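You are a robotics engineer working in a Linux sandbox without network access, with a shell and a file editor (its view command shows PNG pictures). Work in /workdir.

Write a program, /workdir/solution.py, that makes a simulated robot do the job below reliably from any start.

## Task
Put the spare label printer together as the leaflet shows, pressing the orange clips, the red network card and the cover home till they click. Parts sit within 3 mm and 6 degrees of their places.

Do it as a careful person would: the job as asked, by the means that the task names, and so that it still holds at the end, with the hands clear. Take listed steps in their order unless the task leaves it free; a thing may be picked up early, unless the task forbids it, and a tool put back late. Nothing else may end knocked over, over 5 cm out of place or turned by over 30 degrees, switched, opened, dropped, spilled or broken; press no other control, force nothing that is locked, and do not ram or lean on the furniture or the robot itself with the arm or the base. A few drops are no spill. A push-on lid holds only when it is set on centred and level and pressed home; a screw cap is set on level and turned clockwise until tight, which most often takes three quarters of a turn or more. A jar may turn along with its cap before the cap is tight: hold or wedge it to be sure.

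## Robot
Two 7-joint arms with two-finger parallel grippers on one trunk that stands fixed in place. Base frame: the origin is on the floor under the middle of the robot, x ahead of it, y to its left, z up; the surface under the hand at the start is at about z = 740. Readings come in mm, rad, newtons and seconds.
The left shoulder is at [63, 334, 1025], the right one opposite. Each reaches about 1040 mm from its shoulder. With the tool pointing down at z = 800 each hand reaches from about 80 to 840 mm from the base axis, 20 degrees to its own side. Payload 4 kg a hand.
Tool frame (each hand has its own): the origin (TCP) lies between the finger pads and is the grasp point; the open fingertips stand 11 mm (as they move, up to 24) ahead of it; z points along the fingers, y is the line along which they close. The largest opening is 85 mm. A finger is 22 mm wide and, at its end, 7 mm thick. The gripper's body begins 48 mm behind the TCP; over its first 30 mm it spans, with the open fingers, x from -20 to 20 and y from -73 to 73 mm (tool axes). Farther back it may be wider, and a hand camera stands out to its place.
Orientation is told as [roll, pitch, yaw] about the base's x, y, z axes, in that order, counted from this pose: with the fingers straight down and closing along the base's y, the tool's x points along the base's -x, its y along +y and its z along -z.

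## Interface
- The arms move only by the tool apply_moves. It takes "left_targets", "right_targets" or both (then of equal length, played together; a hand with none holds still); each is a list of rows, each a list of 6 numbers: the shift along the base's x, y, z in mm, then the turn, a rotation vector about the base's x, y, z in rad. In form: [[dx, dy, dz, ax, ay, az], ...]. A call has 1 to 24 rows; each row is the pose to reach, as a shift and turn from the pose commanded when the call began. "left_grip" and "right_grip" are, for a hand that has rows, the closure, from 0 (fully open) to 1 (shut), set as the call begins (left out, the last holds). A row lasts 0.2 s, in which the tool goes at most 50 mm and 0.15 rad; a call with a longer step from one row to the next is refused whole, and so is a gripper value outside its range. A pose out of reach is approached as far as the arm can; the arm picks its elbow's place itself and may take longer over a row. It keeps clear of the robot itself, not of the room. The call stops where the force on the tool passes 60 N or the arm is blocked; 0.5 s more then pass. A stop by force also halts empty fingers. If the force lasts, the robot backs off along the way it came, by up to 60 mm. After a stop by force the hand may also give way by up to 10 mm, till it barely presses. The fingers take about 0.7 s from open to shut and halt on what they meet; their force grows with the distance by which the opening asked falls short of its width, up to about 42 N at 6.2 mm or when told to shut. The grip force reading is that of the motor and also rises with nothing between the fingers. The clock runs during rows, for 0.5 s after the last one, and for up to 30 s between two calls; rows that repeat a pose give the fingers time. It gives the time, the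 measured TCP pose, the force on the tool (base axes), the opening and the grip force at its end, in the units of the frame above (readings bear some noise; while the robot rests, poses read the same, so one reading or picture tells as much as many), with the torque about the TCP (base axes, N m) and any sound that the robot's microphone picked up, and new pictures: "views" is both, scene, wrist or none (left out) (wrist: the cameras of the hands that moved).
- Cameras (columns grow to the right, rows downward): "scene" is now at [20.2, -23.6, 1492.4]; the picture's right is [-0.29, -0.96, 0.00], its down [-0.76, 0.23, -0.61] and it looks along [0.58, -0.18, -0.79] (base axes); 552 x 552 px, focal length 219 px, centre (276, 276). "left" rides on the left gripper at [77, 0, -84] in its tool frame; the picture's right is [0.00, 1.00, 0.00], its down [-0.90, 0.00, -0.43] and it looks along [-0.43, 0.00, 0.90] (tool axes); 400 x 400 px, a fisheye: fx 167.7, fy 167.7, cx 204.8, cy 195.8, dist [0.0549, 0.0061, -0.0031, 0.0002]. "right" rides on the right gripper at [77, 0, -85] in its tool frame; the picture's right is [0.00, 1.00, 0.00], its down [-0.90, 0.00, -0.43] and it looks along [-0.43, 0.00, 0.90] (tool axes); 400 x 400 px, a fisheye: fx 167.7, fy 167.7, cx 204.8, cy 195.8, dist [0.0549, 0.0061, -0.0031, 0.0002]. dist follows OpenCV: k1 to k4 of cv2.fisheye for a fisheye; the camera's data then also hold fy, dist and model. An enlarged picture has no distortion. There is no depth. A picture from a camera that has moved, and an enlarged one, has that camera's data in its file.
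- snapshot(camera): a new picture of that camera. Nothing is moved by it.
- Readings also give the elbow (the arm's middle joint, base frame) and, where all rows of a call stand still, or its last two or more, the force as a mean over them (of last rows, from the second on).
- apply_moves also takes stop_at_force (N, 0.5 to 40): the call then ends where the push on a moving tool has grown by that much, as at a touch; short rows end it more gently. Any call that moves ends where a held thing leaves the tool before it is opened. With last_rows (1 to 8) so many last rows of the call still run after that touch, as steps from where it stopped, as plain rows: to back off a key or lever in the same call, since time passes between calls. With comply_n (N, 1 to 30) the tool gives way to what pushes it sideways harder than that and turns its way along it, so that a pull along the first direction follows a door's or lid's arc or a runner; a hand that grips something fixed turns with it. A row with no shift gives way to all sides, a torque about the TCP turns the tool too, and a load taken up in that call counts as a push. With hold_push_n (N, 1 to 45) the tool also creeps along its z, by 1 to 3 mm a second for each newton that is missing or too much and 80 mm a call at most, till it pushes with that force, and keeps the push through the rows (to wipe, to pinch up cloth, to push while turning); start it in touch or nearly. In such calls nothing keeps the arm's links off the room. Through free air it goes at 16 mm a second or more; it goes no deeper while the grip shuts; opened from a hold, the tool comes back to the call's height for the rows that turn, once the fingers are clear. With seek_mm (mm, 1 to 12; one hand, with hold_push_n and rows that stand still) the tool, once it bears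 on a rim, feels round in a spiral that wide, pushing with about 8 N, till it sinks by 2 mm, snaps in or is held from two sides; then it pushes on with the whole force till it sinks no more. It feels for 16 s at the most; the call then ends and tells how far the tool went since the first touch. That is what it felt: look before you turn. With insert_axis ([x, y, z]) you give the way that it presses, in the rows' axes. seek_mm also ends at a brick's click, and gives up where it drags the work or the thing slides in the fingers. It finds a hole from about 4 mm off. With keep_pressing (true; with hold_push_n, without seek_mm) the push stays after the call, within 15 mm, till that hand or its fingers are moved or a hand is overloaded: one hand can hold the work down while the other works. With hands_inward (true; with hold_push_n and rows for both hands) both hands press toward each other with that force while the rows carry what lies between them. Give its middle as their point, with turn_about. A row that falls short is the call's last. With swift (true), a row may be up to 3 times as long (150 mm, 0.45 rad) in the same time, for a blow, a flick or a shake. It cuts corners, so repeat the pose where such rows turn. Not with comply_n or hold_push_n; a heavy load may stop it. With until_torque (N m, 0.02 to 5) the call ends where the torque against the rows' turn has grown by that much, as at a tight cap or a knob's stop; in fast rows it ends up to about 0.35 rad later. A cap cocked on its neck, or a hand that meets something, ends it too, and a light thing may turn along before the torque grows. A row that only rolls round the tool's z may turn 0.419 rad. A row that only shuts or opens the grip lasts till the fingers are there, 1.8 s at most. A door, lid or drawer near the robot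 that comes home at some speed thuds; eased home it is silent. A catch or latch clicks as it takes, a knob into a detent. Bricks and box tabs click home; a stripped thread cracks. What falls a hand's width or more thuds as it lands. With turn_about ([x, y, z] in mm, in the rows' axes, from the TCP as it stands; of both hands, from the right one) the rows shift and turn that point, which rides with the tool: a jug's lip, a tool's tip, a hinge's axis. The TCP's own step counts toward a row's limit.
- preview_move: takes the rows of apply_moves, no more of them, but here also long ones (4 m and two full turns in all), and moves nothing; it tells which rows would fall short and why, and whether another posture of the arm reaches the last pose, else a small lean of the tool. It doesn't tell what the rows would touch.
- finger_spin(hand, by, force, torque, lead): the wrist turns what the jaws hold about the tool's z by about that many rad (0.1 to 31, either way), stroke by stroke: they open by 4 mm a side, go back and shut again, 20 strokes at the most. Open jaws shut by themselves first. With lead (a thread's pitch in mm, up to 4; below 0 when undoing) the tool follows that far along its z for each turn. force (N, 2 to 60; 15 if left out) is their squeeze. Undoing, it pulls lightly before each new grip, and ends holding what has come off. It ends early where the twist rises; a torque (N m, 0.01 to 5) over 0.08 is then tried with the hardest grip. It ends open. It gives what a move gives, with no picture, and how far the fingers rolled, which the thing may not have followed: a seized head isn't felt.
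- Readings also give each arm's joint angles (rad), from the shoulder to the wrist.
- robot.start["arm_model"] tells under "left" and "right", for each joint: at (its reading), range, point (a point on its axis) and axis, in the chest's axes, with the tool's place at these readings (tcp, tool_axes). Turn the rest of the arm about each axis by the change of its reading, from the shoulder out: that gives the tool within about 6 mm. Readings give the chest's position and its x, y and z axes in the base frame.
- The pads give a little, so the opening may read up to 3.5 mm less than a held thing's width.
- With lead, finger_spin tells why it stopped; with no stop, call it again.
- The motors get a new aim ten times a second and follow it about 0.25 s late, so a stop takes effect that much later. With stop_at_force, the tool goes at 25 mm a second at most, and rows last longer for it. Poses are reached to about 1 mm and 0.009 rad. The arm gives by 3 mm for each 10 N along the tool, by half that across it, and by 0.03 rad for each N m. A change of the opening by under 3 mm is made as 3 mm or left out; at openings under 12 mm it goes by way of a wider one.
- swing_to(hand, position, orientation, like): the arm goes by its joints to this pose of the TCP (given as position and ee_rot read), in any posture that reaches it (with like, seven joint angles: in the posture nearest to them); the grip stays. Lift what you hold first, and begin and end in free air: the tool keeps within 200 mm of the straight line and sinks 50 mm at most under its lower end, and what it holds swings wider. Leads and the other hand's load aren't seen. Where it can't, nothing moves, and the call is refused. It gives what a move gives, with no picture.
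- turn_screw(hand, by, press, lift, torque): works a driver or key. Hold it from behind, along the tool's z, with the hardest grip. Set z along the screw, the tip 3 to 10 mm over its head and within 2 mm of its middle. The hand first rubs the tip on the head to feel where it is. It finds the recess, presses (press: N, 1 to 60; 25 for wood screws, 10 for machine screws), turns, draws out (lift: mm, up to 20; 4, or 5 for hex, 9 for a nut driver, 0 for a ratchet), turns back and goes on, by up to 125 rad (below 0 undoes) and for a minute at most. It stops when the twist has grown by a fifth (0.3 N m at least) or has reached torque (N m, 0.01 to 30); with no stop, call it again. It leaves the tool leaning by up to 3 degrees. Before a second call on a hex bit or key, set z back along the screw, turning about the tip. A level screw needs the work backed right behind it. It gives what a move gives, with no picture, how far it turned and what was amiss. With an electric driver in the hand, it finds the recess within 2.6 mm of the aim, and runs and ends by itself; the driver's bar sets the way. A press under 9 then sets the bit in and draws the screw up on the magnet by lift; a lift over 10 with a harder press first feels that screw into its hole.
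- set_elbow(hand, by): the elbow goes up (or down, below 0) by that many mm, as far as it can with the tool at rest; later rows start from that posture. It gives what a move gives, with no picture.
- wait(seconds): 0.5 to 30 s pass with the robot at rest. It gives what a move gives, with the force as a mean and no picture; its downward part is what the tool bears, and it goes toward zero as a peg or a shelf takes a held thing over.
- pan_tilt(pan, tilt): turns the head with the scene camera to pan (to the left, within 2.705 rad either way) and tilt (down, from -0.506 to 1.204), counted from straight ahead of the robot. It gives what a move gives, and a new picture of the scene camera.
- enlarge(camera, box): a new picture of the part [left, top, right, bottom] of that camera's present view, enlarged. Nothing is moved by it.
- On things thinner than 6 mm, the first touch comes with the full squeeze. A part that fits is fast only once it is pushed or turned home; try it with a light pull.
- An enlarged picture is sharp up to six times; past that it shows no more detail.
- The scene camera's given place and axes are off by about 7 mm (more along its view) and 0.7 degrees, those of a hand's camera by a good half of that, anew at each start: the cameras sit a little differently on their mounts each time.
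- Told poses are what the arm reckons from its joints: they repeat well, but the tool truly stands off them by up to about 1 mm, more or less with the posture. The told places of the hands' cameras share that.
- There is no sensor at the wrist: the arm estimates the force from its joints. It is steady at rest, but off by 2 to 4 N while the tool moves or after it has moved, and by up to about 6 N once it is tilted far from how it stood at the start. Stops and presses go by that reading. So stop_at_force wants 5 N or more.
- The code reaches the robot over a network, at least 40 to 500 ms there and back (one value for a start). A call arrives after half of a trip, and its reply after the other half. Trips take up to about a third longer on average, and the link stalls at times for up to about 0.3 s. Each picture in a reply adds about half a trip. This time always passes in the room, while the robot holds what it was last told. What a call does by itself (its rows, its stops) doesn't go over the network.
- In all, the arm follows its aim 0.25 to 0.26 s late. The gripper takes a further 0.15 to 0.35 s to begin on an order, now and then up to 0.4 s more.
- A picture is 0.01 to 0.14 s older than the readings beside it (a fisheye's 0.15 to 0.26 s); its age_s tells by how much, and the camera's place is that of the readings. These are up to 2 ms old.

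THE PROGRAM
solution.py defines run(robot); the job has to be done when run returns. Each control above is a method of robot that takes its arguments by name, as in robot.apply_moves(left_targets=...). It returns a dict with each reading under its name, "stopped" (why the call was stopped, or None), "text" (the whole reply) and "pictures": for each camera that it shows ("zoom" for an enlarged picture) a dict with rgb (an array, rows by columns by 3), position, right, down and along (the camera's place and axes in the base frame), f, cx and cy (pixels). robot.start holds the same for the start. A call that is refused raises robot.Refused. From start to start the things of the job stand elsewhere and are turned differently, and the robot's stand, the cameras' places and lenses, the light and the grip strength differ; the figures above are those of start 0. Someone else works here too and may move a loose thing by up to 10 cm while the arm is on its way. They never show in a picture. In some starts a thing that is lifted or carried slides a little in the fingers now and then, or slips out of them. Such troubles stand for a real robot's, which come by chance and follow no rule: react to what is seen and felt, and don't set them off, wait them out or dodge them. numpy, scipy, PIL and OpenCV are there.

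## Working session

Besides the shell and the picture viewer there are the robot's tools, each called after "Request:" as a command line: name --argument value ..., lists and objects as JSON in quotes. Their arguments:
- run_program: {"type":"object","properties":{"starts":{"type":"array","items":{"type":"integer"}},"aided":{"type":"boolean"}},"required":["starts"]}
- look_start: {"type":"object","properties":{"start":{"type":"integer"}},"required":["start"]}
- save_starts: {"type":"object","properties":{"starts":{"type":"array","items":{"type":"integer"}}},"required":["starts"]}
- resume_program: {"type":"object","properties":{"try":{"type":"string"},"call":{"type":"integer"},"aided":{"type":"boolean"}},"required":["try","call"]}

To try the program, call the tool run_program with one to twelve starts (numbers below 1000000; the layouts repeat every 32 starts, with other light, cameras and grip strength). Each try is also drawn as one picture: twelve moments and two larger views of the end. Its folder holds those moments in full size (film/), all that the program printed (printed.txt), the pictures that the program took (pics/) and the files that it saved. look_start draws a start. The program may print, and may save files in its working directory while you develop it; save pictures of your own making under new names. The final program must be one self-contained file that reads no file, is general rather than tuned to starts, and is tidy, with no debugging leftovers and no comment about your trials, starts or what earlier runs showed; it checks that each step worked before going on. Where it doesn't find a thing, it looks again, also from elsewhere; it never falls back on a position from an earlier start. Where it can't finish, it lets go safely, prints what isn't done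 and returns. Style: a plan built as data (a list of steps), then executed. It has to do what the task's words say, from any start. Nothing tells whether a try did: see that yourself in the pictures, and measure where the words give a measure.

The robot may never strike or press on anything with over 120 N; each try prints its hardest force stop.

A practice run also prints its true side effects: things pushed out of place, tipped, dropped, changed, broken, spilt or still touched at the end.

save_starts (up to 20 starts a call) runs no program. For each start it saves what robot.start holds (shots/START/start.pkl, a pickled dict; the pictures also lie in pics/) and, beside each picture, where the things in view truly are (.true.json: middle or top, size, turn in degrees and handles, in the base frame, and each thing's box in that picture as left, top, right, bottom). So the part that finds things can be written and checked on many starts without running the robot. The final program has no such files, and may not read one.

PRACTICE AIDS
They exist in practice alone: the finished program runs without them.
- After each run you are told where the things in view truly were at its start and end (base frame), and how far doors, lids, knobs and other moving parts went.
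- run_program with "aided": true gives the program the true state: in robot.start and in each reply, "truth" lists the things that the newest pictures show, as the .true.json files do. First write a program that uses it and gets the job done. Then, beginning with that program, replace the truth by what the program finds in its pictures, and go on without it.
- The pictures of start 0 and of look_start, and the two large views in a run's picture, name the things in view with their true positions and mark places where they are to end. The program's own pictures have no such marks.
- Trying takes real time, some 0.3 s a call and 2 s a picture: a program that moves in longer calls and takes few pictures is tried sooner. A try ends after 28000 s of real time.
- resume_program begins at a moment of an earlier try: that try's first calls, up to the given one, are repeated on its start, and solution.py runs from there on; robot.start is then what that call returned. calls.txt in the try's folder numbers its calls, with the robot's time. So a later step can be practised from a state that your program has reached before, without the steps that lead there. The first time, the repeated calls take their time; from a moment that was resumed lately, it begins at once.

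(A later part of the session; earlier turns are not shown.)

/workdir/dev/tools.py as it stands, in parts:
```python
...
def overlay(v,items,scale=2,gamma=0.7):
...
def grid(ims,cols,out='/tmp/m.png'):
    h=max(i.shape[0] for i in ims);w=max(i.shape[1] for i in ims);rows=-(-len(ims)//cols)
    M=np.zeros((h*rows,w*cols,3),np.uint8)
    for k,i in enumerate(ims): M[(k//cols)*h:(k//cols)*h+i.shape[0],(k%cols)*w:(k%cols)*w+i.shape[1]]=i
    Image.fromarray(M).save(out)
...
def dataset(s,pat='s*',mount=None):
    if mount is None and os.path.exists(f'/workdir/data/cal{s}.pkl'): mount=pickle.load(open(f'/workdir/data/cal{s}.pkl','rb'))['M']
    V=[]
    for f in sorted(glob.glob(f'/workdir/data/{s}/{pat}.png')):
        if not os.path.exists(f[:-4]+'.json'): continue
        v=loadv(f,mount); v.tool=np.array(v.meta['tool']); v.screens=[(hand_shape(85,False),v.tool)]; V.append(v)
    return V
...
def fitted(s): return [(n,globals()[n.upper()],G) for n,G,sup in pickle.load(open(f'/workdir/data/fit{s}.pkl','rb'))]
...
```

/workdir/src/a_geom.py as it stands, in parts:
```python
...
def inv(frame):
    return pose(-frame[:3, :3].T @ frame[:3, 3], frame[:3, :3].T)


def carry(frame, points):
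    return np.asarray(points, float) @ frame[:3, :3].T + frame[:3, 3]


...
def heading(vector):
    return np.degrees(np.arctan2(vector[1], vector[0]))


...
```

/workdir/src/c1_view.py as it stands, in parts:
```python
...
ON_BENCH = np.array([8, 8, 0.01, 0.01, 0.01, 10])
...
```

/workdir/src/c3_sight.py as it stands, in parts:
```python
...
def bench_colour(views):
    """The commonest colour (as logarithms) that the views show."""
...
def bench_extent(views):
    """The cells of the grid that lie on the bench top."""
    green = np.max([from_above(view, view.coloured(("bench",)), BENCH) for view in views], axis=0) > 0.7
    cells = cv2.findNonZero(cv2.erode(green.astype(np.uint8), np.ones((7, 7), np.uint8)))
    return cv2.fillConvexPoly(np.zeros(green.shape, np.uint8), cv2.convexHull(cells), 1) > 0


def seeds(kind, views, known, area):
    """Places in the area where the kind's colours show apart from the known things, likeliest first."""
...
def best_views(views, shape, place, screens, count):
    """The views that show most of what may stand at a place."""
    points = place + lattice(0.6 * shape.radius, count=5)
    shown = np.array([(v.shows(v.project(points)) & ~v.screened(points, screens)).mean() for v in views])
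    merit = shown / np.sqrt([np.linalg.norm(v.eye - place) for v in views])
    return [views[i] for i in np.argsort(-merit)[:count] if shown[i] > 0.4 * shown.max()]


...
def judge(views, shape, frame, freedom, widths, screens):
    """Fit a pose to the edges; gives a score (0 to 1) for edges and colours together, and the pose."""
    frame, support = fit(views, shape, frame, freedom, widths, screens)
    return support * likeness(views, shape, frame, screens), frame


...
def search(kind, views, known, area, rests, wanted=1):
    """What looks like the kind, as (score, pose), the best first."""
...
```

```bash
cd /workdir; cat src/c3_sight.py src/d_arm.py
```

```text
# ---------------------------------------------------------------------------
# Colours, and finding things by them
# ---------------------------------------------------------------------------
# Measured against the bench top: hue (degrees), saturation and brightness, then the spreads of
# saturation, of the colour across its hue, and of brightness
COLOURS = {"bench": (-159, 0.27, -0.1, 0.04, 0.025, 0.3), "wood": (-52, 0.37, 0.0, 0.055, 0.035, 0.35),
           "orange": (-52, 0.9, -0.3, 0.25, 0.09, 0.45), "red": (-4, 0.85, -0.4, 0.28, 0.08, 0.4),
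           "blue": (138, 0.78, -0.6, 0.18, 0.08, 0.4), "yellow": (-77, 0.85, -0.4, 0.25, 0.15, 0.4),
           "green": (-151, 0.75, -0.4, 0.22, 0.09, 0.4), "teal": (169, 0.54, -0.8, 0.11, 0.05, 0.35),
           "dark": (170, 0.1, -1.15, 0.13, 0.08, 0.33), "pale": (-52, 0.01, 0.2, 0.07, 0.06, 0.45)}
SEEN_AS = {"grey": ("pale", "dark"), "steel": ("pale", "dark"), "paper": ("pale",), "sheet": ("pale", "dark", "teal"),
           "pine": ("green",), "pane": ("teal",), "bore": ("dark", "wood", "pale")}
SURE, LIKELY = 0.42, 0.25
NEUTRAL = np.array([0.25, 0.1])
AREA_LOW, AREA_HIGH, CELL = np.array([200, -1000]), np.array([1100, 300]), 3.0


def chroma(logs):
    return logs[..., [0, 2]] - logs[..., 1:2]


def bench_colour(views):
    """The commonest colour (as logarithms) that the views show."""
    logs = np.vstack([view.logs[::6, ::6].reshape(-1, 3) for view in views])
    counts, *edges = np.histogram2d(*chroma(logs).T, bins=60, range=[(-0.75, 0.45), (-0.6, 0.6)])
    greenish = np.where(edges[0][1:, None] < -0.12, cv2.GaussianBlur(counts, (0, 0), 1.0), 0)
    peak = np.unravel_index(greenish.argmax(), counts.shape)
    near = np.linalg.norm(chroma(logs) - [edges[0][peak[0]] + 0.01, edges[1][peak[1]] + 0.01], axis=1) < 0.06
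    return np.median(logs[near], axis=0)


def colour_shares(view, names):
    """For each pixel, the chance that it has one of these colours."""
    if view.shares is None:
        logs = view.logs - view.bench.astype(np.float32)
        flat, level = chroma(logs) - NEUTRAL.astype(np.float32), logs.mean(2)
        odds = {}
        for name, (hue, saturation, brightness, *spreads) in COLOURS.items():
            along, across = (flat @ rot_z(hue)[:2, :2].astype(np.float32)).transpose(2, 0, 1)
            misses = (along - saturation, across, level - brightness)
            odds[name] = (1 + sum((m / s) ** 2 for m, s in zip(misses, spreads)) / 8) ** -5.5 / float(np.prod(spreads))
        total = sum(odds.values())
        view.shares = {name: (value / total).astype(np.float16) for name, value in odds.items()}
    return sum(view.shares[name].astype(np.float32) for name in names)


class Patches:
    """A sample of the surface of a shape as one view shows it, with the colours to be expected."""

    def __init__(self, view, shape, frame, screens=(), count=200):
        eye = carry(inv(frame), view.eye)
        chosen = np.flatnonzero((unit(eye - shape.skin) * shape.skin_normals).sum(1) > 0.15)
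        share = min(1.0, count / max(len(chosen), 1))
        chosen = np.random.default_rng(0).permutation(chosen)[:count]
        chosen = chosen[~shape.hides(eye, shape.skin[chosen], 0.02)]
        self.view, self.points, self.colours = view, carry(frame, shape.skin[chosen]), shape.skin_colours[chosen]
        self.areas = shape.skin_normals[chosen] @ frame[:3, :3].T * shape.skin_areas[chosen, None] / share
        self.open = ~view.screened(self.points, screens)

    def agreement(self, shifts):
        """For each shift of the shape, as solid angles: what shows its own colour, what is in view, the whole."""
        points = self.points + shifts[:, None]
        rays, pixels = self.view.eye - points, self.view.project(points)
        whole = (rays * self.areas).sum(2) / (rays ** 2).sum(2) ** 1.5
        seen = whole * self.open * self.view.shows(pixels)
        good = np.zeros(len(shifts))
        for colour in np.unique(self.colours):
            mine = self.colours == colour
            good += (sample(self.view.coloured(SEEN_AS.get(colour, (colour,))), pixels[:, mine]) * seen[:, mine]).sum(1)
        return good, seen.sum(1), whole.sum(1)


def likeness(views, shape, frame, screens=()):
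    """The share of the shape's surface that shows its own colours; less if little of it is in view."""
    good, seen, whole = np.sum([Patches(v, shape, frame, screens, 500).agreement(np.zeros((1, 3))) for v in views], 0)
    return float(good[0] / max(seen[0], 0.6 * whole[0] / len(views), 1e-9))


def apartness(views, shape, frame, screens):
    """The share of the rim round the shape that shows bare bench or board, where no known thing is."""
    bare, count = 40.0, 50.0
    for view in views:
        reach = int(5 * view.focal / np.linalg.norm(view.eye - carry(frame, shape.middle))) + 3
        own = [(shape, frame)]
        rim = silhouettes(view, own, reach) & ~silhouettes(view, [*own, *view.screens, *screens], 3)
        bare, count = bare + view.coloured(("bench", "wood"))[rim].sum(), count + rim.sum()
    return float(bare / count)


def lattice(reach, first=X, second=Y, count=7):
    ticks = np.linspace(-reach, reach, count)
    return (ticks[:, None, None] * first + ticks[None, :, None] * second).reshape(-1, 3)


def best_shift(views, shape, frame, shifts, screens=()):
    """The shift with which the shape best covers its colours, as (merit, pose)."""
    good, seen, _ = np.sum([Patches(v, shape, frame, screens).agreement(shifts) for v in views], axis=0)
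    merit = 2 * good - seen
    return merit.max(), shifted(frame, shifts[merit.argmax()])


def screens_of(things):
    """The things that may hide another, as (shape, pose) pairs."""
    return [(thing.shape, thing.frame) for thing in things if thing.kind.name != "board"]


def silhouettes(view, screens, margin=2):
    """Which pixels the (shape, pose) pairs cover."""
    mask = np.zeros(view.rgb.shape[:2], np.uint8)
    for shape, frame in screens:
        for prism in shape.prisms:
            local = carry(inv(view.frame) @ frame, prism.corners)
            if local[:, 2].max() > 10:
                pixels = np.clip(view.pixels(local), -2e4, 2e4).round().astype(np.int32)
                cv2.fillConvexPoly(mask, cv2.convexHull(pixels), 1)
    return cv2.dilate(mask, np.ones((2 * margin + 1,) * 2, np.uint8)) > 0


def from_above(view, image, level):
    """An image of the view, laid out on the bench's grid at this height."""
    cells = np.array([[0, CELL, AREA_LOW[0]], [CELL, 0, AREA_LOW[1]], [0, 0, level], [0, 0, 1]])
    lens = np.array([[view.focal, 0, view.centre[0]], [0, view.focal, view.centre[1]], [0, 0, 1]])
    size = ((AREA_HIGH - AREA_LOW) / CELL).astype(int)[::-1]
    return cv2.warpPerspective(image, lens @ inv(view.frame)[:3] @ cells, tuple(size),
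                               flags=cv2.INTER_LINEAR | cv2.WARP_INVERSE_MAP)


def bench_extent(views):
    """The cells of the grid that lie on the bench top."""
    green = np.max([from_above(view, view.coloured(("bench",)), BENCH) for view in views], axis=0) > 0.7
    cells = cv2.findNonZero(cv2.erode(green.astype(np.uint8), np.ones((7, 7), np.uint8)))
    return cv2.fillConvexPoly(np.zeros(green.shape, np.uint8), cv2.convexHull(cells), 1) > 0


def seeds(kind, views, known, area):
    """Places in the area where the kind's colours show apart from the known things, likeliest first."""
    extent = np.sort(kind.shape.high - kind.shape.low)
    layers = []
    for view in views:
        open_pixels = (~silhouettes(view, view.screens + screens_of(known))).astype(np.float32)
        layers.append(cv2.blur(np.dstack([view.coloured(kind.marks) * open_pixels, open_pixels]), (3, 3)))
    heat = 0
    for height in (6, 18, 34):
        if height < extent[2]:
            votes = sum(from_above(view, layer, BENCH + height) for view, layer in zip(views, layers))
            share = area * votes[..., 0] / (votes[..., 1] + 0.3)
            heat = heat + cv2.GaussianBlur(share ** 2, (0, 0), extent[1] / 4 / CELL)
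    span = int(extent[2] / CELL) | 1
    peaks = np.argwhere((heat == cv2.dilate(heat, np.ones((span, span), np.uint8))) & (heat > 0.02))
    return [AREA_LOW + CELL * peak for peak in sorted(peaks, key=lambda p: -heat[tuple(p)])]


def best_views(views, shape, place, screens, count):
    """The views that show most of what may stand at a place."""
    points = place + lattice(0.6 * shape.radius, count=5)
    shown = np.array([(v.shows(v.project(points)) & ~v.screened(points, screens)).mean() for v in views])
    merit = shown / np.sqrt([np.linalg.norm(v.eye - place) for v in views])
    return [views[i] for i in np.argsort(-merit)[:count] if shown[i] > 0.4 * shown.max()]


def neighbours(things, place, reach):
    return [t for t in things if np.linalg.norm((t.middle - place)[:2]) < t.shape.radius + reach]


def support_level(place, known):
    """The height of what a thing at this place stands on."""
    for thing in known:
        top = {"board": 7.0, "base": FLOOR}.get(thing.kind.name)
        if top and np.all(np.abs(carry(inv(thing.frame), np.r_[place[:2], BENCH])[:2]) < thing.shape.high[:2]):
            return BENCH + top
    return BENCH


def guesses(kind, views, place, level, rests, screens):
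    """The poses about a place that best cover the kind's colours."""
    shape, found = kind.shape, []
    for up in rests:
        turn = upright(up)
        twofold = any(np.allclose(turn @ same @ turn.T, rot_z(180), atol=0.01) for same in kind.turns)
        yaws = range(-120, -59, 10) if kind.name == "leaflet" else range(0, 180 if twofold else 360, 15)
        ring = [best_shift(views, shape, resting(shape, rot_z(yaw) @ turn, place, level),
                           lattice(0.5 * shape.radius), screens) for yaw in yaws]
        found += [here for i, here in enumerate(ring) if here[0] >= max(ring[i - 1][0], ring[(i + 1) % len(ring)][0])]
    for _, frame in sorted(found, key=lambda item: -item[0])[:2 + len(rests)]:
        for step in (6.0, 2.0, 0.7)[:2 + (shape.radius > 100)]:
            turned = [nudged(frame, carry(frame, shape.middle), np.r_[0, 0, 0, 0, 0, k * step]) for k in (-1, 0, 1)]
            _, frame = max((best_shift(views, shape, f, lattice(step / 36 * shape.radius), screens) for f in turned),
                           key=lambda item: item[0])
        yield frame


def judge(views, shape, frame, freedom, widths, screens):
    """Fit a pose to the edges; gives a score (0 to 1) for edges and colours together, and the pose."""
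    frame, support = fit(views, shape, frame, freedom, widths, screens)
    return support * likeness(views, shape, frame, screens), frame


def refine(kind, views, frame, screens, widths=(2.0, 1.0, 0.5, 0.4)):
    """Fit a resting thing; it is taken to lean or lie higher only where that fits clearly better."""
    score, level = judge(views, kind.shape, frame, (8, 8, 0.6, 0.01, 0.01, 10), widths, screens)
    if not kind.grips:
        return score, level
    free_score, free = judge(views, kind.shape, level, (8, 8, 4, 5, 5, 10), (2.0, *widths[-4:]), screens)
    return (free_score, squared(kind, free)) if free_score > 1.12 * score else (score, level)


def squared(kind, frame):
    """The pose of a round part with the spin about its axis taken out."""
    if kind.name in ("roller", "roll") and abs(frame[2, 0]) < 0.9:
        return frame @ pose(rotation=upright(unit(frame[2, :3] * [0, 1, 1])).T)
    return frame


def search(kind, views, known, area, rests, wanted=1):
    """What looks like the kind, as (score, pose), the best first."""
    found = []
    for place in seeds(kind, views, known, area)[:10]:
        if sum(score > SURE for score, _ in found) >= wanted:
            break
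        level = support_level(place, known)
        middle = np.r_[place, level + 10]
        screens = screens_of(neighbours(known, middle, kind.shape.radius + 70))
        chosen = best_views(views, kind.shape, middle, screens, 4 if kind.grips else 8)
        if chosen:
            widths = [4.0] * (kind.shape.radius > 60) + [2.0, 1.0, 0.5, 0.4]
            score, frame = max((refine(kind, chosen, frame, screens, widths)
                                for frame in guesses(kind, chosen, place, level, rests, screens)), key=lambda f: f[0])
            if all(gap(frame, other)[0] > 15 for _, other in found):
                found.append((score * apartness(chosen, kind.shape, frame, screens), frame))
    return sorted(found, key=lambda item: -item[0])


# ---------------------------------------------------------------------------
# One arm with its gripper and camera
# ---------------------------------------------------------------------------
FULL_OPENING = 85.0
ROW_MM, ROW_RAD = 45.0, 0.14


class Trouble(Exception):
    """A step went wrong; the message says what was seen or felt."""


class Arm:
    def __init__(self, robot, side):
        self.robot, self.side = robot, side
        self.reading = robot.start
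        self.sounds = ""
        self.mount = np.eye(4)
        self.wide_picture = robot.start["pictures"][side]
        self.camera_on_tool = inv(self.tool) @ View(self.wide_picture).told
        model = robot.start["arm_model"][side]
        points = np.array(model["point"] + [model["tcp"]]) + robot.start["chest position"]
        self.shoulder = np.r_[points[0, :2], points[1, 2]]
        self.lengths = np.linalg.norm(np.diff(points[[1, 3, 5, 7]], axis=0), axis=1)
        self.limits = np.array(model["range"])
        self.signs, turned = np.zeros(7), np.eye(3)
        for joint, (axis, angle) in enumerate(zip(np.array(model["axis"]), model["at"])):
            self.signs[joint] = np.sign((turned.T @ axis)[1 if joint % 2 else 2])
            turned = rot(axis * angle) @ turned
        self.tool_at_zero = turned.T @ self.tool[:3, :3]

    # -- readings ----------------------------------------------------------
    @property
    def tool(self):
        turn = Rotation.from_euler("xyz", self.reading[self.side + "_ee_rot"]).as_matrix()
        return pose(self.reading[self.side + "_position"], turn @ HAND_DOWN)

    @property
    def opening(self):
        return self.reading[self.side + "_opening"]

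    @property
    def force(self):
        return np.array(self.reading.get(self.side + "_mean force", self.reading[self.side + "_wrist_force"]))

    def call(self, control, **arguments):
        self.reading = getattr(self.robot, control)(**arguments)
        return self.reading["stopped"]

    # -- reach ---------------------------------------------------------------
    def posture(self, tools):
        """Joint angles, elbow up, for an array of tool poses; NaN where the wrist is too far."""
        upper, fore, hand = self.lengths
        wrist = tools[:, :3, 3] - hand * tools[:, :3, 2] - self.shoulder
        span = np.linalg.norm(wrist, axis=1)
        with np.errstate(invalid="ignore"):
            elbow = np.arccos((span ** 2 - upper ** 2 - fore ** 2) / (2 * upper * fore))
        swing = np.arctan2(wrist[:, 1], wrist[:, 0])
        lean = np.arccos(wrist[:, 2] / span) - np.arctan2(fore * np.sin(elbow), upper + fore * np.cos(elbow))
        forearm = Rotation.from_euler("ZY", np.c_[swing, np.nan_to_num(lean + elbow)]).as_matrix()
        rest = forearm.transpose(0, 2, 1) @ tools[:, :3, :3] @ self.tool_at_zero.T
        return self.signs * np.c_[swing, lean, 0 * swing, elbow, np.arctan2(rest[:, 1, 2], rest[:, 0, 2]),
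                                  np.arccos(np.clip(rest[:, 2, 2], -1, 1)), np.arctan2(rest[:, 2, 1], -rest[:, 2, 0])]

    def ease(self, tools):
        """How far (rad) the joints stay inside their comfortable range; negative out of reach."""
        joints = self.posture(np.reshape(tools, (-1, 4, 4)))
        room = np.minimum(joints - self.limits[:, 0], self.limits[:, 1] - joints) - [1, 0.2, 0, 0.15, 1.2, 0.1, 0.25]
        room[:, 5] = np.minimum(room[:, 5], np.abs(joints[:, 5]) - 0.15)
        return np.nan_to_num(room.min(1), nan=-1.0)

    def polar(self, tool):
        """A pose as bearing, radius and height about the shoulder, the hand's lean, and its spin."""
        offset = tool[:3, 3] - self.shoulder
        bearing = heading(offset)
        local = rot_z(-bearing) @ tool[:3, :3]
        axis = np.cross(-UP, local[:, 2])
        lean = unit(axis) * np.arctan2(np.linalg.norm(axis), -local[2, 2])
        spin = heading(rot(-lean) @ local[:, 0])
        joint = np.degrees(self.posture(tool[None])[0, 6] * self.signs[6])
        if abs(spin + joint) > 180:
            spin -= 360 * np.sign(spin + joint)
        return np.r_[bearing, np.hypot(*offset[:2]), tool[2, 3], lean[:2], spin]

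    def from_polar(self, numbers):
        bearing, radius, height, lean_x, lean_y, spin = numbers
        turn = rot_z(bearing) @ rot([lean_x, lean_y, 0]) @ rot_z(spin + 180) @ HAND_DOWN
        return pose(rot_z(bearing) @ [radius, 0, height] + self.shoulder * [1, 1, 0], turn)

    def arc(self, start, end):
        """Poses from start to end round the shoulder, the wrist turning the way that its stops allow."""
        a, b = self.polar(start), self.polar(end)
        length = np.abs(b - a) @ [0.2, 0.02, 0.02, 7, 7, 0.13]
        return [self.from_polar(a + (b - a) * share) for share in np.linspace(0, 1, int(length) + 3)[1:]]

    # -- moves -----------------------------------------------------------------
    def follow(self, path, step=ROW_MM, turn=ROW_RAD, rest=1, **options):
        """Move the tool through the poses; gives the reason if it was stopped."""
        poses = [self.tool]
        for target in path:
            start = poses[-1]
            distance, angle = gap(start, target)
            count = max(1, int(np.ceil(max(distance / step, np.radians(angle) / turn))))
            poses += [between(start, target, (i + 1) / count) for i in range(count)]
        poses += [poses[-1]] * rest
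        for first in range(0, len(poses) - 1, 24):
            origin = poses[first]
            rows = [np.r_[p[:3, 3] - origin[:3, 3], rotvec(p[:3, :3] @ origin[:3, :3].T)].tolist()
                    for p in poses[first + 1:first + 25]]
            stopped = self.call("apply_moves", **{self.side + "_targets": rows}, **options)
            if stopped:
                return stopped
        return None

    def swing(self, tool):
        angles = Rotation.from_matrix(tool[:3, :3] @ HAND_DOWN).as_euler("xyz")
        return self.call("swing_to", hand=self.side, position=tool[:3, 3].tolist(), orientation=angles.tolist(),
                         like=self.posture(tool[None])[0].tolist())

    def set_fingers(self, opening):
        closure = float(np.clip(1 - opening / FULL_OPENING, 0, 1))
        return self.call("apply_moves", **{self.side + "_targets": [[0.0] * 6], self.side + "_grip": closure})

    # -- camera ----------------------------------------------------------------
    def view_from(self, picture):
        view = View(picture, self.mount)
        view.tool = self.tool
        view.screens = [(hand_shape(round(self.opening), False), self.tool)]
        return view

    def wide(self):
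        return self.view_from(self.robot.snapshot(camera=self.side)["pictures"][self.side])

    def enlarge(self, frame_box):
        return self.view_from(self.robot.enlarge(camera=self.side, box=list(map(float, frame_box)))["pictures"]["zoom"])

    def pixels_of(self, points, tool=None):
        """Where points fall in the camera's wide picture, with the tool here or at the given pose."""
        camera = (self.tool if tool is None else tool) @ self.camera_on_tool @ self.mount
        return View(self.wide_picture).pixels(carry(inv(camera), points))

    def close_up(self, points, margin=6):
        """An enlarged picture that holds the points."""
        pixels = self.pixels_of(points)
        low = np.clip(pixels.min(0) - margin, 55, 310)
        high = np.clip(pixels.max(0) + margin, low + 30, 350)
        return self.enlarge([*low, *high])
```

```bash
cd /workdir; cat dev/tools.py; cat dev/e7.py; cat dev/log.py; cat /tmp/d.py; cat dev/mk.sh
```

```text
import json,glob,sys,os,time
from PIL import Image, ImageDraw
_src=''.join(open(f).read() for f in sorted(glob.glob('/workdir/src/*.py')))
exec(compile(_src,'src','exec'))
def loadv(name,mount=None):
    name=name.replace('.png','')
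    p=json.load(open(name+'.json')); p['rgb']=np.array(Image.open(name+'.png').convert('RGB'))
    v=View(p,mount); v.name=os.path.basename(name); v.meta=p
    return v
def overlay(v,items,scale=2,gamma=0.7):
    im=(255*(v.rgb/255.)**gamma).astype(np.uint8)
    im=cv2.resize(im,None,fx=scale,fy=scale,interpolation=cv2.INTER_CUBIC)
    cols=[(255,0,255),(255,255,0),(0,255,255),(255,0,0),(0,255,0)]
    for k,(sh,fr) in enumerate(items):
        ch=sh.visible_edges(carry(inv(fr),v.eye)); w=carry(fr,sh.edge_points[ch])
        if not len(w): continue
        w=w[~v.screened(w,[it for j,it in enumerate(items) if j!=k])]
        for p in v.project(w):
            x,y=(p+.5)*scale-.5
            if 0<=x<im.shape[1]-1 and 0<=y<im.shape[0]-1: im[int(round(y)),int(round(x))]=cols[k%5]; 
            if scale>=2 and 0<=x<im.shape[1]-2 and 0<=y<im.shape[0]-2: im[int(y):int(y)+2,int(x):int(x)+2]=cols[k%5]
    cv2.putText(im,getattr(v,'name',''),(3,12),0,0.4,(255,255,0))
    return im
def ortho(v,frame,axis,level,r1,r2,ppm=6,gamma=0.6,grid=10):
    a=np.arange(r1[0],r1[1],1/ppm); b=np.arange(r2[1],r2[0],-1/ppm)
    A,B=np.meshgrid(a,b); P=np.zeros(A.shape+(3,)); ac=[i for i in range(3) if i!=axis]
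    P[...,ac[0]]=A;P[...,ac[1]]=B;P[...,axis]=level
    px=v.project(carry(frame,P)).astype(np.float32)
    im=cv2.remap(v.rgb,px[...,0],px[...,1],cv2.INTER_CUBIC)
    im=(255*(im/255.)**gamma).astype(np.uint8)
    for x in range(int(np.ceil(r1[0]/grid)*grid),int(r1[1]),grid):
        u=int(round((x-r1[0])*ppm)); im[::4,u]=(255,255,0); cv2.putText(im,str(x),(u+1,10),0,0.33,(255,255,0))
    for y in range(int(np.ceil(r2[0]/grid)*grid),int(r2[1]),grid):
        u=min(int(round((r2[1]-y)*ppm)),im.shape[0]-1); im[u,::4]=(255,255,0); cv2.putText(im,str(y),(1,u-2),0,0.33,(255,255,0))
    cv2.putText(im,f"{getattr(v,'name','')} {'xyz'[axis]}={level}",(30,24),0,0.4,(0,255,255))
    return im
def grid(ims,cols,out='/tmp/m.png'):
    h=max(i.shape[0] for i in ims);w=max(i.shape[1] for i in ims);rows=-(-len(ims)//cols)
    M=np.zeros((h*rows,w*cols,3),np.uint8)
    for k,i in enumerate(ims): M[(k//cols)*h:(k//cols)*h+i.shape[0],(k%cols)*w:(k%cols)*w+i.shape[1]]=i
    Image.fromarray(M).save(out)
def ps(T): return f"{np.round(T[:3,3],2)} rot {np.round(Rotation.from_matrix(T[:3,:3]).as_euler('xyz',degrees=True),2)}"
def tri(V,F,obs):
    A=np.zeros((3,3));b=np.zeros(3);L=[]
    for n,px in obs.items():
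        v=V[n];d=v.rays(np.array(px,float));P=np.eye(3)-np.outer(d,d);A+=P;b+=P@v.eye;L.append((P,v.eye))
    X=np.linalg.solve(A,b)
    return np.round(carry(inv(F),X),1),np.round([np.linalg.norm(P@(X-e)) for P,e in L],1)
def refine_params(build,P,free,sets,widths=(1.5,1,0.6,0.4,0.3,0.3),pvs=(0.4,0.08),mount_prior=(4,0.6),fprior=ON_BENCH,pprior=2.0,step=1.5):
    """sets: list of dict(views,F,M). Refines params, frames, mounts and a small per-camera-position error."""
    for width in widths:
        S=Shape(build(P),step,50)
        # barycentric description
        def pts(prisms):
            out=np.zeros((len(S.edge_points),3))
            for i,(pi,ei,sh) in enumerate(bary):
                e=prisms[pi].edges[ei]; out[i]=e[0]+sh*(e[1]-e[0])
            return out
        bary=[]
        for p,w,pi in zip(S.edge_points,S.edge_ways,S.edge_prism):
            E=S.prisms[pi].edges; a=np.array([e[0] for e in E]); b=np.array([e[1] for e in E])
            t=((p-a)*(b-a)).sum(1)/((b-a)**2).sum(1); d=np.linalg.norm(a+np.clip(t,0,1)[:,None]*(b-a)-p,axis=1); k=d.argmin(); bary.append((pi,k,t[k]))
        p0=pts(S.prisms); dP=[(pts(build({**P,k:P[k]+0.01}))-p0)/0.01 for k in free]
        n=len(free); prior=[pprior]*n; rows=[]; groups={}
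        for s in sets:
            s['o']=len(prior); prior+=list(s.get('fprior',fprior))+[mount_prior[0]]*3+[mount_prior[1]]*3
            s.setdefault('err',{})
            for v in s['views']:
                g=tuple(np.round(v.told[:3,3]/3)); 
                g=next((h for h in s['err'] if np.abs(np.subtract(h,g)).max()<=1),g); v.g=g
                s['err'].setdefault(g,np.zeros(6))
                if (id(s),g) not in groups: groups[(id(s),g)]=len(prior); prior+=[pvs[0]]*3+[pvs[1]]*3
        N=len(prior); prior=np.array(prior,float); cur=np.zeros(N)
        pv=lambda x:pose(x[:3],rot(np.radians(x[3:])))
        for s in sets:
            for v in s['views']:
                e=s['err'][v.g]; v.mount=s['M']@pv(e); t=Trace(v,S,s['F'],2.5*width)
                if not len(t.points): continue
                J=np.zeros((len(t.points),N)); T=inv(v.frame)@s['F']
                for k in range(n): J[:,k]=((v.pixels(carry(T,t.points+0.01*dP[k][t.chosen]))-t.pixels)*t.normals).sum(1)/0.01
                piv=carry(s['F'],S.middle); g=groups[(id(s),v.g)]; cur[g:g+6]=e
                for k in range(6):
                    x=np.eye(6)[k]*0.01
                    J[:,s['o']+k]=t.offsets(nudged(s['F'],piv,x))/0.01
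                    J[:,s['o']+6+k]=J[:,g+k]=t.offsets(s['F'],v.mount@pv(x))/0.01
                rows.append((t,J/t.scale[:,None]))
        x=np.zeros(N)
        for it in range(8):
            A=np.diag(1/prior**2); b=-(x+cur)/prior**2; tr=[]
            for t,J in rows:
                m,w=t.pull(t.scale*(J@x),width); tr.append(w); w=w/max(width,.5)**2/4
                A+=J.T@(w[:,None]*J); b+=J.T@(w*m)
            x+=np.linalg.solve(A,b)
        P={**P,**{k:P[k]+x[i] for i,k in enumerate(free)}}
        for s in sets:
            s['F']=nudged(s['F'],carry(s['F'],S.middle),x[s['o']:s['o']+6]); s['M']=s['M']@pv(x[s['o']+6:s['o']+12])
            for g in s['err']: k=groups[(id(s),g)]; s['err'][g]=s['err'][g]+x[k:k+6]
            for v in s['views']: v.mount=s['M']@pv(s['err'][v.g])
        print(width,'support',np.concatenate(tr).mean().round(3))
    sd=np.sqrt(np.diag(np.linalg.inv(A)))
    print(', '.join(f'{k}={P[k]:.2f}'+(f'(+-{sd[i]:.1f})' if sd[i]>0.25 else '') for i,k in enumerate(free)))
    for s in sets: print(ps(s['F']),'|',ps(s['M']),'| err rms',np.round(np.sqrt(np.mean(np.array(list(s['err'].values()))**2,0)),2))
    return P
import pickle
NAMES={'spare printer base':'base','platen roller':'roller','print head':'head','peel bar':'bar','narrow label roll':'roll','roll guide':'guide','battery pack':'battery','bearing clip':'clip','network card':'card','spare printer cover':'cover','parts board':'board'}
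def truth_of(s):
    out=[]
    for t in json.load(open(f'/workdir/data/{s}/truth.json')):
        if not any(o['name']==t['name'] and np.linalg.norm(np.subtract(o['centre'],t['centre']))<5 for o in out): out.append(t)
    return out
def dataset(s,pat='s*',mount=None):
    if mount is None and os.path.exists(f'/workdir/data/cal{s}.pkl'): mount=pickle.load(open(f'/workdir/data/cal{s}.pkl','rb'))['M']
    V=[]
    for f in sorted(glob.glob(f'/workdir/data/{s}/{pat}.png')):
        if not os.path.exists(f[:-4]+'.json'): continue
        v=loadv(f,mount); v.tool=np.array(v.meta['tool']); v.screens=[(hand_shape(85,False),v.tool)]; V.append(v)
    return V
def true_pose(t):
    n=NAMES.get(t['name'],t['name']); c=np.array(t['centre'],float); y=t['yaw']
    sh=globals()[n.upper()]
    if n in('roller','roll'): R=rot_z(y-90)
    elif n=='card': R=rot_z(y)@rot_y(-90)
    else: R=rot_z(y)
    p=c-R@sh.middle
    if n in('base','board','leaflet','cover','bar','guide','battery','clip'): p[2]=t['foot_top_z'][0]
    return sh,pose(p,R)
def seeing(V,sh,F,share=0.6):
    return [v for v in V if v.shows(v.project(carry(F,sh.skin[::max(1,len(sh.skin)//100)]))).mean()>share]
import io,contextlib
def qfit(*a,**k):
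    buf=io.StringIO()
    with contextlib.redirect_stdout(buf): P=refine_params(*a,**k)
    print([l for l in buf.getvalue().split('\n') if 'rms' not in l][-3:-1]); return P
def fitted(s): return [(n,globals()[n.upper()],G) for n,G,sup in pickle.load(open(f'/workdir/data/fit{s}.pkl','rb'))]
def part_sets(name,starts=range(16),share=0.9):
    sets=[]
    for s in starts:
        V=dataset(s)
        for n,sh,G in fitted(s):
            if n==name and (n!='head' or abs(G[2,3]-740)<1.5):
                W=[v for v in seeing(V,sh,G,share)]
                if n=='head': G=pose([*G[:2,3],740],rot_z(heading(G[:3,0])))
                sets.append(dict(views=W,F=G,M=V[0].mount,fprior=np.array([2,2,.3,.01,.01,2]))); break
    return sets
def run(robot):
    L,R=Arm(robot,'left'),Arm(robot,'right')
    truth={}
    def note(r):
        t=r.get('truth'); t=t['things'] if isinstance(t,dict) else t
        for x in t or []: truth[(x['name'],tuple(x['centre']))]=x
    def shot(A,b,name):
        r=robot.enlarge(camera=A.side,box=list(map(float,b))); note(r); _save(A.view_from(r['pictures']['zoom']),name)
    note(robot.start)
    L.swing(L.from_polar([10,380,1050,0,0,0]))
    for j,b in enumerate(((100,215,170,285),(240,215,310,285))): shot(L,b,f'l{j}')
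    poses=[(b,315,1035,0,0,0) for b in(-45,-10,25,60)]+[(b,495,1035,0,0,0) for b in(51,28,5,-18,-41)]+[(b,595,1020,0,-0.42,0) for b in(-32,-8,14,29,44)]
    for i,p in enumerate(poses):
        T=R.from_polar(p)
        s=R.swing(T) if i==0 else R.follow(R.arc(R.tool,T))
        if s or gap(R.tool,T)[0]>3: print(i,s,gap(R.tool,T))
        for j,b in enumerate(((80,75,220,215),(190,75,330,215))): shot(R,b,f's{i:02d}{j}')
        if i in(0,2):
            for j,b in enumerate(((100,215,170,285),(240,215,310,285))): shot(R,b,f'f{i}{j}')
    b=next(x for x in truth.values() if x['name']=='spare printer base'); c=np.array(b['centre']); 
    B=pose([c[0],c[1],740],rot_z(b['yaw']))
    for i,spin in enumerate((-135,-45,45,135)):
        p=R.polar(pose([c[0],c[1],900],HAND_DOWN)); p[5]=spin; T=R.from_polar(p); T=T@pose([-20,0,0])
        s=R.follow(R.arc(R.tool,T))
        if s or gap(R.tool,T)[0]>3: print(i,s,gap(R.tool,T))
        _save(R.close_up(carry(B,BASE.corners),0),f'b{i}')
    R.follow(R.arc(R.tool,R.from_polar((0,315,1000,0,0,0))))
    for o in (50,20):
        R.set_fingers(o); print(R.opening,R.reading['t'])
        shot(R,(145,195,265,315),f'g{o}')
    _json.dump(list(truth.values()),open('truth.json','w'))


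import json as _json
from PIL import Image as _Image
def _save(view,name):
    _Image.fromarray(view.rgb).save(name+'.png')
    d=dict(position=view.told[:3,3].tolist(),right=view.told[:3,0].tolist(),down=view.told[:3,1].tolist(),along=view.told[:3,2].tolist(),f=view.focal,cx=view.centre[0]+.5,cy=view.centre[1]+.5,tool=view.tool.tolist(),mount=view.mount.tolist())
    if view.bend is not None: d.update(model='fisheye',dist=list(view.bend))
    _json.dump(d,open(name+'.json','w'))
exec(open('dev/tools.py').read())
def err(kind,F,G):
    if kind.name=='roller': return np.linalg.norm(F[:3,3]-G[:3,3]),np.degrees(np.arccos(np.clip(F[:3,0]@G[:3,0],-1,1)))
    return np.linalg.norm(carry(F,kind.shape.middle)-carry(G,kind.shape.middle)),min(gap(F@pose(rotation=t),G)[1] for t in kind.turns)
for s in map(int,sys.argv[1:]):
    t0=time.time()
    V=dataset(s,'s*'); b=bench_colour(V)
    for v in V: v.bench=b
    A=bench_extent(V); T=fitted(s); known=[]; line=[]
    for kind in KINDS.values():
        n=2 if kind.name in('clip','guide','leaflet') else 1; t1=time.time()
        found=search(kind,V,known,A,kind.rests[:1],n)
        for k,(sc,F) in enumerate(found):
            e=min([err(kind,F,G) for m,sh,G in T if m==kind.name]+[(999,0)])
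            if k<n and sc>LIKELY: known.append(Thing(kind,F)); line.append(f'{kind.name} {sc:.2f}'+(f' !!{e[0]:.0f}/{e[1]:.0f}' if e[0]>2.5 or e[1]>4 else ''))
            elif k<=n: line[-1]+=f' ({sc:.2f})'
    print(s,round(time.time()-t0),'s',', '.join(line),flush=True)
#!/bin/bash
cd /workdir; cat src/*.py "$@" > solution.py; python3 -c "import ast;ast.parse(open('/workdir/solution.py').read())"
```

View /workdir/start0/pics/000_scene.png

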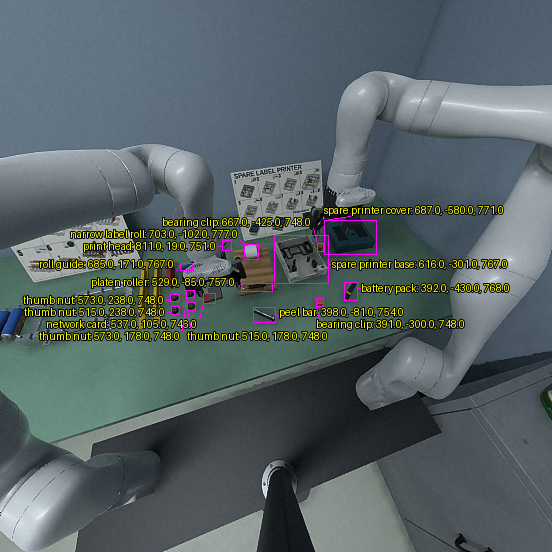

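```bash
cd /workdir; ls runs | tail -5; ls data/0 | head -100 | tr '\n' ' '; python3 -c "
import json
for t in json.load(open('data/0/truth.json')): print({k:v for k,v in t.items() if k not in ('box','boxes')})
" | cut -c1-420 | head -40
```

```text
013_start7
013_start8
013_start9
014_start2
014_start7
b0.json b0.png b1.json b1.png b2.json b2.png b3.json b3.png calls.txt f00.json f00.png f01.json f01.png f20.json f20.png f21.json f21.png film film.png g20.json g20.png g50.json g50.png l0.json l0.png l1.json l1.png pics printed.txt s000.json s000.png s001.json s001.png s010.json s010.png s011.json s011.png s020.json s020.png s021.json s021.png s030.json s030.png s031.json s031.png s040.json s040.png s041.json s041.png s050.json s050.png s051.json s051.png s060.json s060.png s061.json s061.png s070.json s070.png s071.json s071.png s080.json s080.png s081.json s081.png s090.json s090.png s091.json s091.png s100.json s100.png s101.json s101.png s110.json s110.png s111.json s111.png s120.json s120.png s121.json s121.png s130.json s130.png s131.json s131.png solution.py truth.json {'name': 'spare printer base', 'centre': [616.0, -301.0, 767.0], 'size': [168.0, 208.0, 55.0], 'yaw': -89.0, 'tilt': 0, 'foot_top_z': [740.0, 795.0]}
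{'name': 'platen roller', 'centre': [529.0, -85.0, 757.0], 'size': [18.0, 18.0, 125.0], 'yaw': -5.0, 'tilt': 90, 'foot_top_z': [747.0, 768.0]}
{'name': 'print head', 'centre': [811.0, 19.0, 751.0], 'size': [82.0, 50.0, 22.0], 'yaw': 132.0, 'tilt': 0, 'foot_top_z': [740.0, 762.0]}
{'name': 'peel bar', 'centre': [398.0, -81.0, 754.0], 'size': [88.0, 10.0, 28.0], 'yaw': 47.0, 'tilt': 0, 'foot_top_z': [740.0, 768.0]}
{'name': 'narrow label roll', 'centre': [703.0, -102.0, 777.0], 'size': [58.0, 58.0, 52.0], 'yaw': -5.0, 'tilt': 90, 'foot_top_z': [748.0, 806.0]}
{'name': 'roll guide', 'centre': [661.0, 36.0, 767.0], 'size': [16.0, 60.0, 54.0], 'yaw': -111.0, 'tilt': 0, 'foot_top_z': [740.0, 794.0]}
{'name': 'roll guide', 'centre': [685.0, 171.0, 767.0], 'size': [16.0, 60.0, 54.0], 'yaw': -169.0, 'tilt': 0, 'foot_top_z': [740.0, 794.0]}
{'name': 'battery pack', 'centre': [392.0, -430.0, 768.0], 'size': [18.0, 50.0, 56.0], 'yaw': 36.0, 'tilt': 0, 'foot_top_z': [740.0, 796.0]}
{'name': 'bearing clip', 'centre': [391.0, -300.0, 748.0], 'size': [20.0, 29.0, 17.0], 'yaw': -101.0, 'tilt': 0, 'foot_top_z': [740.0, 757.0]}
{'name': 'bearing clip', 'centre': [667.0, -425.0, 748.0], 'size': [20.0, 29.0, 17.0], 'yaw': -133.0, 'tilt': 0, 'foot_top_z': [740.0, 757.0]}
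{'name': 'network card', 'centre': [537.0, 105.0, 746.0], 'size': [12.0, 36.0, 52.0], 'yaw': 92.0, 'tilt': 90, 'foot_top_z': [740.0, 752.0]}
{'name': 'spare printer cover', 'centre': [687.0, -580.0, 771.0], 'size': [168.0, 183.0, 63.0], 'yaw': 175.0, 'tilt': 0, 'foot_top_z': [740.0, 803.0]}
{'name': 'thumb nut', 'centre': [515.0, 178.0, 748.0], 'size': [27.0, 27.0, 16.0], 'yaw': 90.0, 'tilt': 0, 'foot_top_z': [740.0, 756.0]}
{'name': 'thumb nut', 'centre': [573.0, 178.0, 748.0], 'size': [27.0, 27.0, 16.0], 'yaw': 90.0, 'tilt': 0, 'foot_top_z': [740.0, 756.0]}
{'name': 'thumb nut', 'centre': [515.0, 238.0, 748.0], 'size': [27.0, 27.0, 16.0], 'yaw': 90.0, 'tilt': 0, 'foot_top_z': [740.0, 756.0]}
{'name': 'thumb nut', 'centre': [573.0, 238.0, 748.0], 'size': [27.0, 27.0, 16.0], 'yaw': 90.0, 'tilt': 0, 'foot_top_z': [740.0, 756.0]}
{'name': 'guide rail', 'centre': [640.0, 355.0, 756.0], 'size': [330.0, 21.0, 32.0], 'yaw': 0.0, 'tilt': 0, 'foot_top_z': [740.0, 772.0]}
{'name': 'guide rail', 'centre': [640.0, 303.0, 756.0], 'size': [330.0, 21.0, 32.0], 'yaw': 0.0, 'tilt': 0, 'foot_top_z': [740.0, 772.0]}
{'name': 'parts board', 'centre': [629.0, -96.0, 746.0], 'size': [160.0, 250.0, 12.0], 'yaw': -95.0, 'tilt': 0, 'foot_top_z': [740.0, 752.0]}
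{'name': 'leaflet', 'centre': [907.0, -301.0, 873.0], 'size': [420.0, 193.0, 265.0], 'yaw': -91.0, 'tilt': 0, 'foot_top_z': [740.0, 1005.0]}
```

```bash
cd /workdir; export OMP_NUM_THREADS=1 OPENBLAS_NUM_THREADS=1; cat > /tmp/v.py <<'E'
exec(open('dev/tools.py').read())
V=dataset(0,'b*')
F=[G for n,sh,G in fitted(0) if n=='base'][0]
ims=[overlay(v,[],1) for v in V[:2]]+[overlay(v,[],1) for v in dataset(0,'g*')]
print([i.shape for i in ims], [v.focal for v in V])
grid(ims,2)
E
python3 /tmp/v.py
```

```text
[(400, 400, 3), (400, 400, 3), (400, 400, 3), (400, 400, 3)] [247.4, 249.6, 245.8, 247.8]
```

View /tmp/m.png

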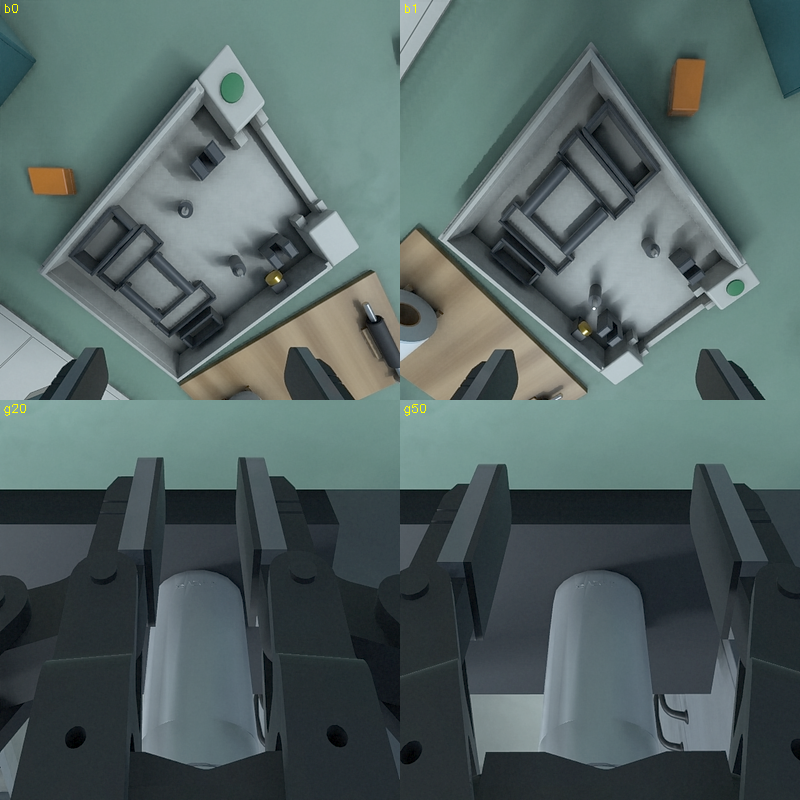

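```bash
cd /workdir; export OMP_NUM_THREADS=1 OPENBLAS_NUM_THREADS=1; cat > /tmp/l.py <<'E'
exec(open('dev/tools.py').read())
for s in map(int,sys.argv[1:]):
    V=dataset(s,'s*'); b=bench_colour(V)
    for v in V: v.bench=b
    A=bench_extent(V); T=[G for n,sh,G in fitted(s) if n=='leaflet']
    G=min(T,key=lambda G:G[1,3])
    k=KINDS['leaflet']
    sd=seeds(k,V,[],A)
    found=search(k,V,[],A,k.rests,2)
    mid=carry(G,k.shape.middle); ch=best_views(V,k.shape,np.r_[mid[:2],750],[],8)
    print(s,np.round(G[:2,3]),round(heading(G[:3,0])),'true score %.2f'%judge(ch,k.shape,G,ON_BENCH,(2,1,.5,.4),[])[0],'seeds',[tuple(np.round(carry(inv(G),np.r_[p,740])[:2]).astype(int).tolist()) for p in sd], [(round(sc,2),np.round((inv(G)@F)[:2,3]).tolist(),round(heading((inv(G)@F)[:3,0]))) for sc,F in found],flush=True)
E
(python3 /tmp/l.py 0 1 2 3 4 5 6 7 > /tmp/o1 &  python3 /tmp/l.py 8 9 10 11 12 13 14 15 > /tmp/o2; wait); cat /tmp/o1 /tmp/o2
```

```text
0 [ 909. -302.] -91 true score 0.75 seeds [(-82, 15), (4, -307), (595, -701), (-587, -718)] [(np.float64(0.65), [0.0, -0.0], 0), (np.float64(0.57), [439.0, -798.0], 1), (np.float64(0.07), [145.0, -260.0], 16)]
1 [ 920. -320.] -90 true score 0.81 seeds [(-85, 3), (561, -720)] [(np.float64(0.58), [375.0, -816.0], 0), (np.float64(0.55), [-15.0, 0.0], 0)]
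2 [ 922. -322.] -90 true score 0.76 seeds [(-87, 7), (-33, -335), (577, -721)] [(np.float64(0.53), [414.0, -816.0], 0), (np.float64(0.17), [-10.0, 1.0], -3), (np.float64(0.07), [-140.0, -314.0], -6)]
3 [ 915. -388.] -90 true score 0.68 seeds [(-60, 7), (534, -713), (614, -419), (-681, -718)] [(np.float64(0.6), [359.0, -811.0], 0), (np.float64(0.43), [-18.0, 0.0], 0)]
4 [ 972. -318.] -90 true score 0.79 seeds [(-92, 6), (-522, -771), (21, -772)] [(np.float64(0.76), [0.0, 0.0], 0), (np.float64(0.45), [-117.0, -817.0], 0), (np.float64(0.01), [-380.0, -848.0], -15)]
5 [ 918. -339.] -90 true score 0.79 seeds [(-86, 5), (-567, -386), (533, -720), (-637, -716)] [(np.float64(0.56), [353.0, -815.0], 0), (np.float64(0.44), [-19.0, 0.0], 0), (np.float64(0.0), [-766.0, -536.0], -39)]
6 [ 908. -350.] -88 true score 0.79 seeds [(-79, 15), (-34, -302), (517, -729), (-673, -683), (561, -376)] [(np.float64(0.72), [0.0, -0.0], 0), (np.float64(0.57), [344.0, -816.0], -2), (np.float64(0.11), [89.0, -265.0], 16)]
7 [ 916. -363.] -90 true score 0.78 seeds [(-74, 9), (-2, -305), (529, -713)] [(np.float64(0.71), [0.0, -0.0], 0), (np.float64(0.55), [341.0, -809.0], 0), (np.float64(0.03), [125.0, -240.0], 13)]
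8 [ 903. -306.] -89 true score 0.78 seeds [(-83, 15), (582, -709), (189, -705), (-609, -697)] [(np.float64(0.71), [270.0, -801.0], -1), (np.float64(0.59), [409.0, -803.0], -1), (np.float64(0.06), [-52.0, -118.0], -4)]
9 [ 922. -320.] -90 true score 0.74 seeds [(-88, 7), (-22, -362), (575, -722), (-616, -722)] [(np.float64(0.53), [409.0, -816.0], 0), (np.float64(0.52), [-21.0, 0.0], 0), (np.float64(0.05), [127.0, -347.0], -4)]
10 [ 922. -321.] -90 true score 0.76 seeds [(-89, 7), (20, -356), (569, -721)] [(np.float64(0.54), [424.0, -816.0], 0), (np.float64(0.49), [-29.0, 0.0], 0), (np.float64(0.04), [152.0, -295.0], 17)]
11 [ 923. -320.] -90 true score 0.73 seeds [(-85, 6), (2, -339), (578, -722)] [(np.float64(0.59), [410.0, -817.0], 0), (np.float64(0.48), [-26.0, 0.0], 0), (np.float64(0.08), [142.0, -333.0], -5)]
12 [ 920. -322.] -90 true score 0.80 seeds [(-87, 8), (58, -402), (569, -719), (-616, -722), (604, -374)] [(np.float64(0.56), [406.0, -815.0], 0), (np.float64(0.29), [-530.0, -815.0], 0), (np.float64(0.16), [-6.0, -3.0], -3), (np.float64(0.1), [-66.0, -396.0], -1), (np.float64(0.01), [530.0, -252.0], 7)]
13 [ 911. -347.] -88 true score 0.72 seeds [(-79, 12), (-645, -40), (592, -729), (-665, -691)] [(np.float64(0.67), [0.0, -0.0], 0), (np.float64(0.54), [411.0, -818.0], -2), (np.float64(0.12), [-837.0, 37.0], -2)]
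14 [ 920. -320.] -90 true score 0.76 seeds [(-88, 6), (56, -294), (575, -721)] [(np.float64(0.58), [406.0, -816.0], 0), (np.float64(0.49), [-34.0, 0.0], 0), (np.float64(0.09), [183.0, -292.0], 8)]
15 [1005. -354.] -93 true score 0.77 seeds [(-106, 21), (-37, -357)] [(np.float64(0.77), [1.0, -0.0], 0), (np.float64(0.06), [98.0, -352.0], -1)]
```

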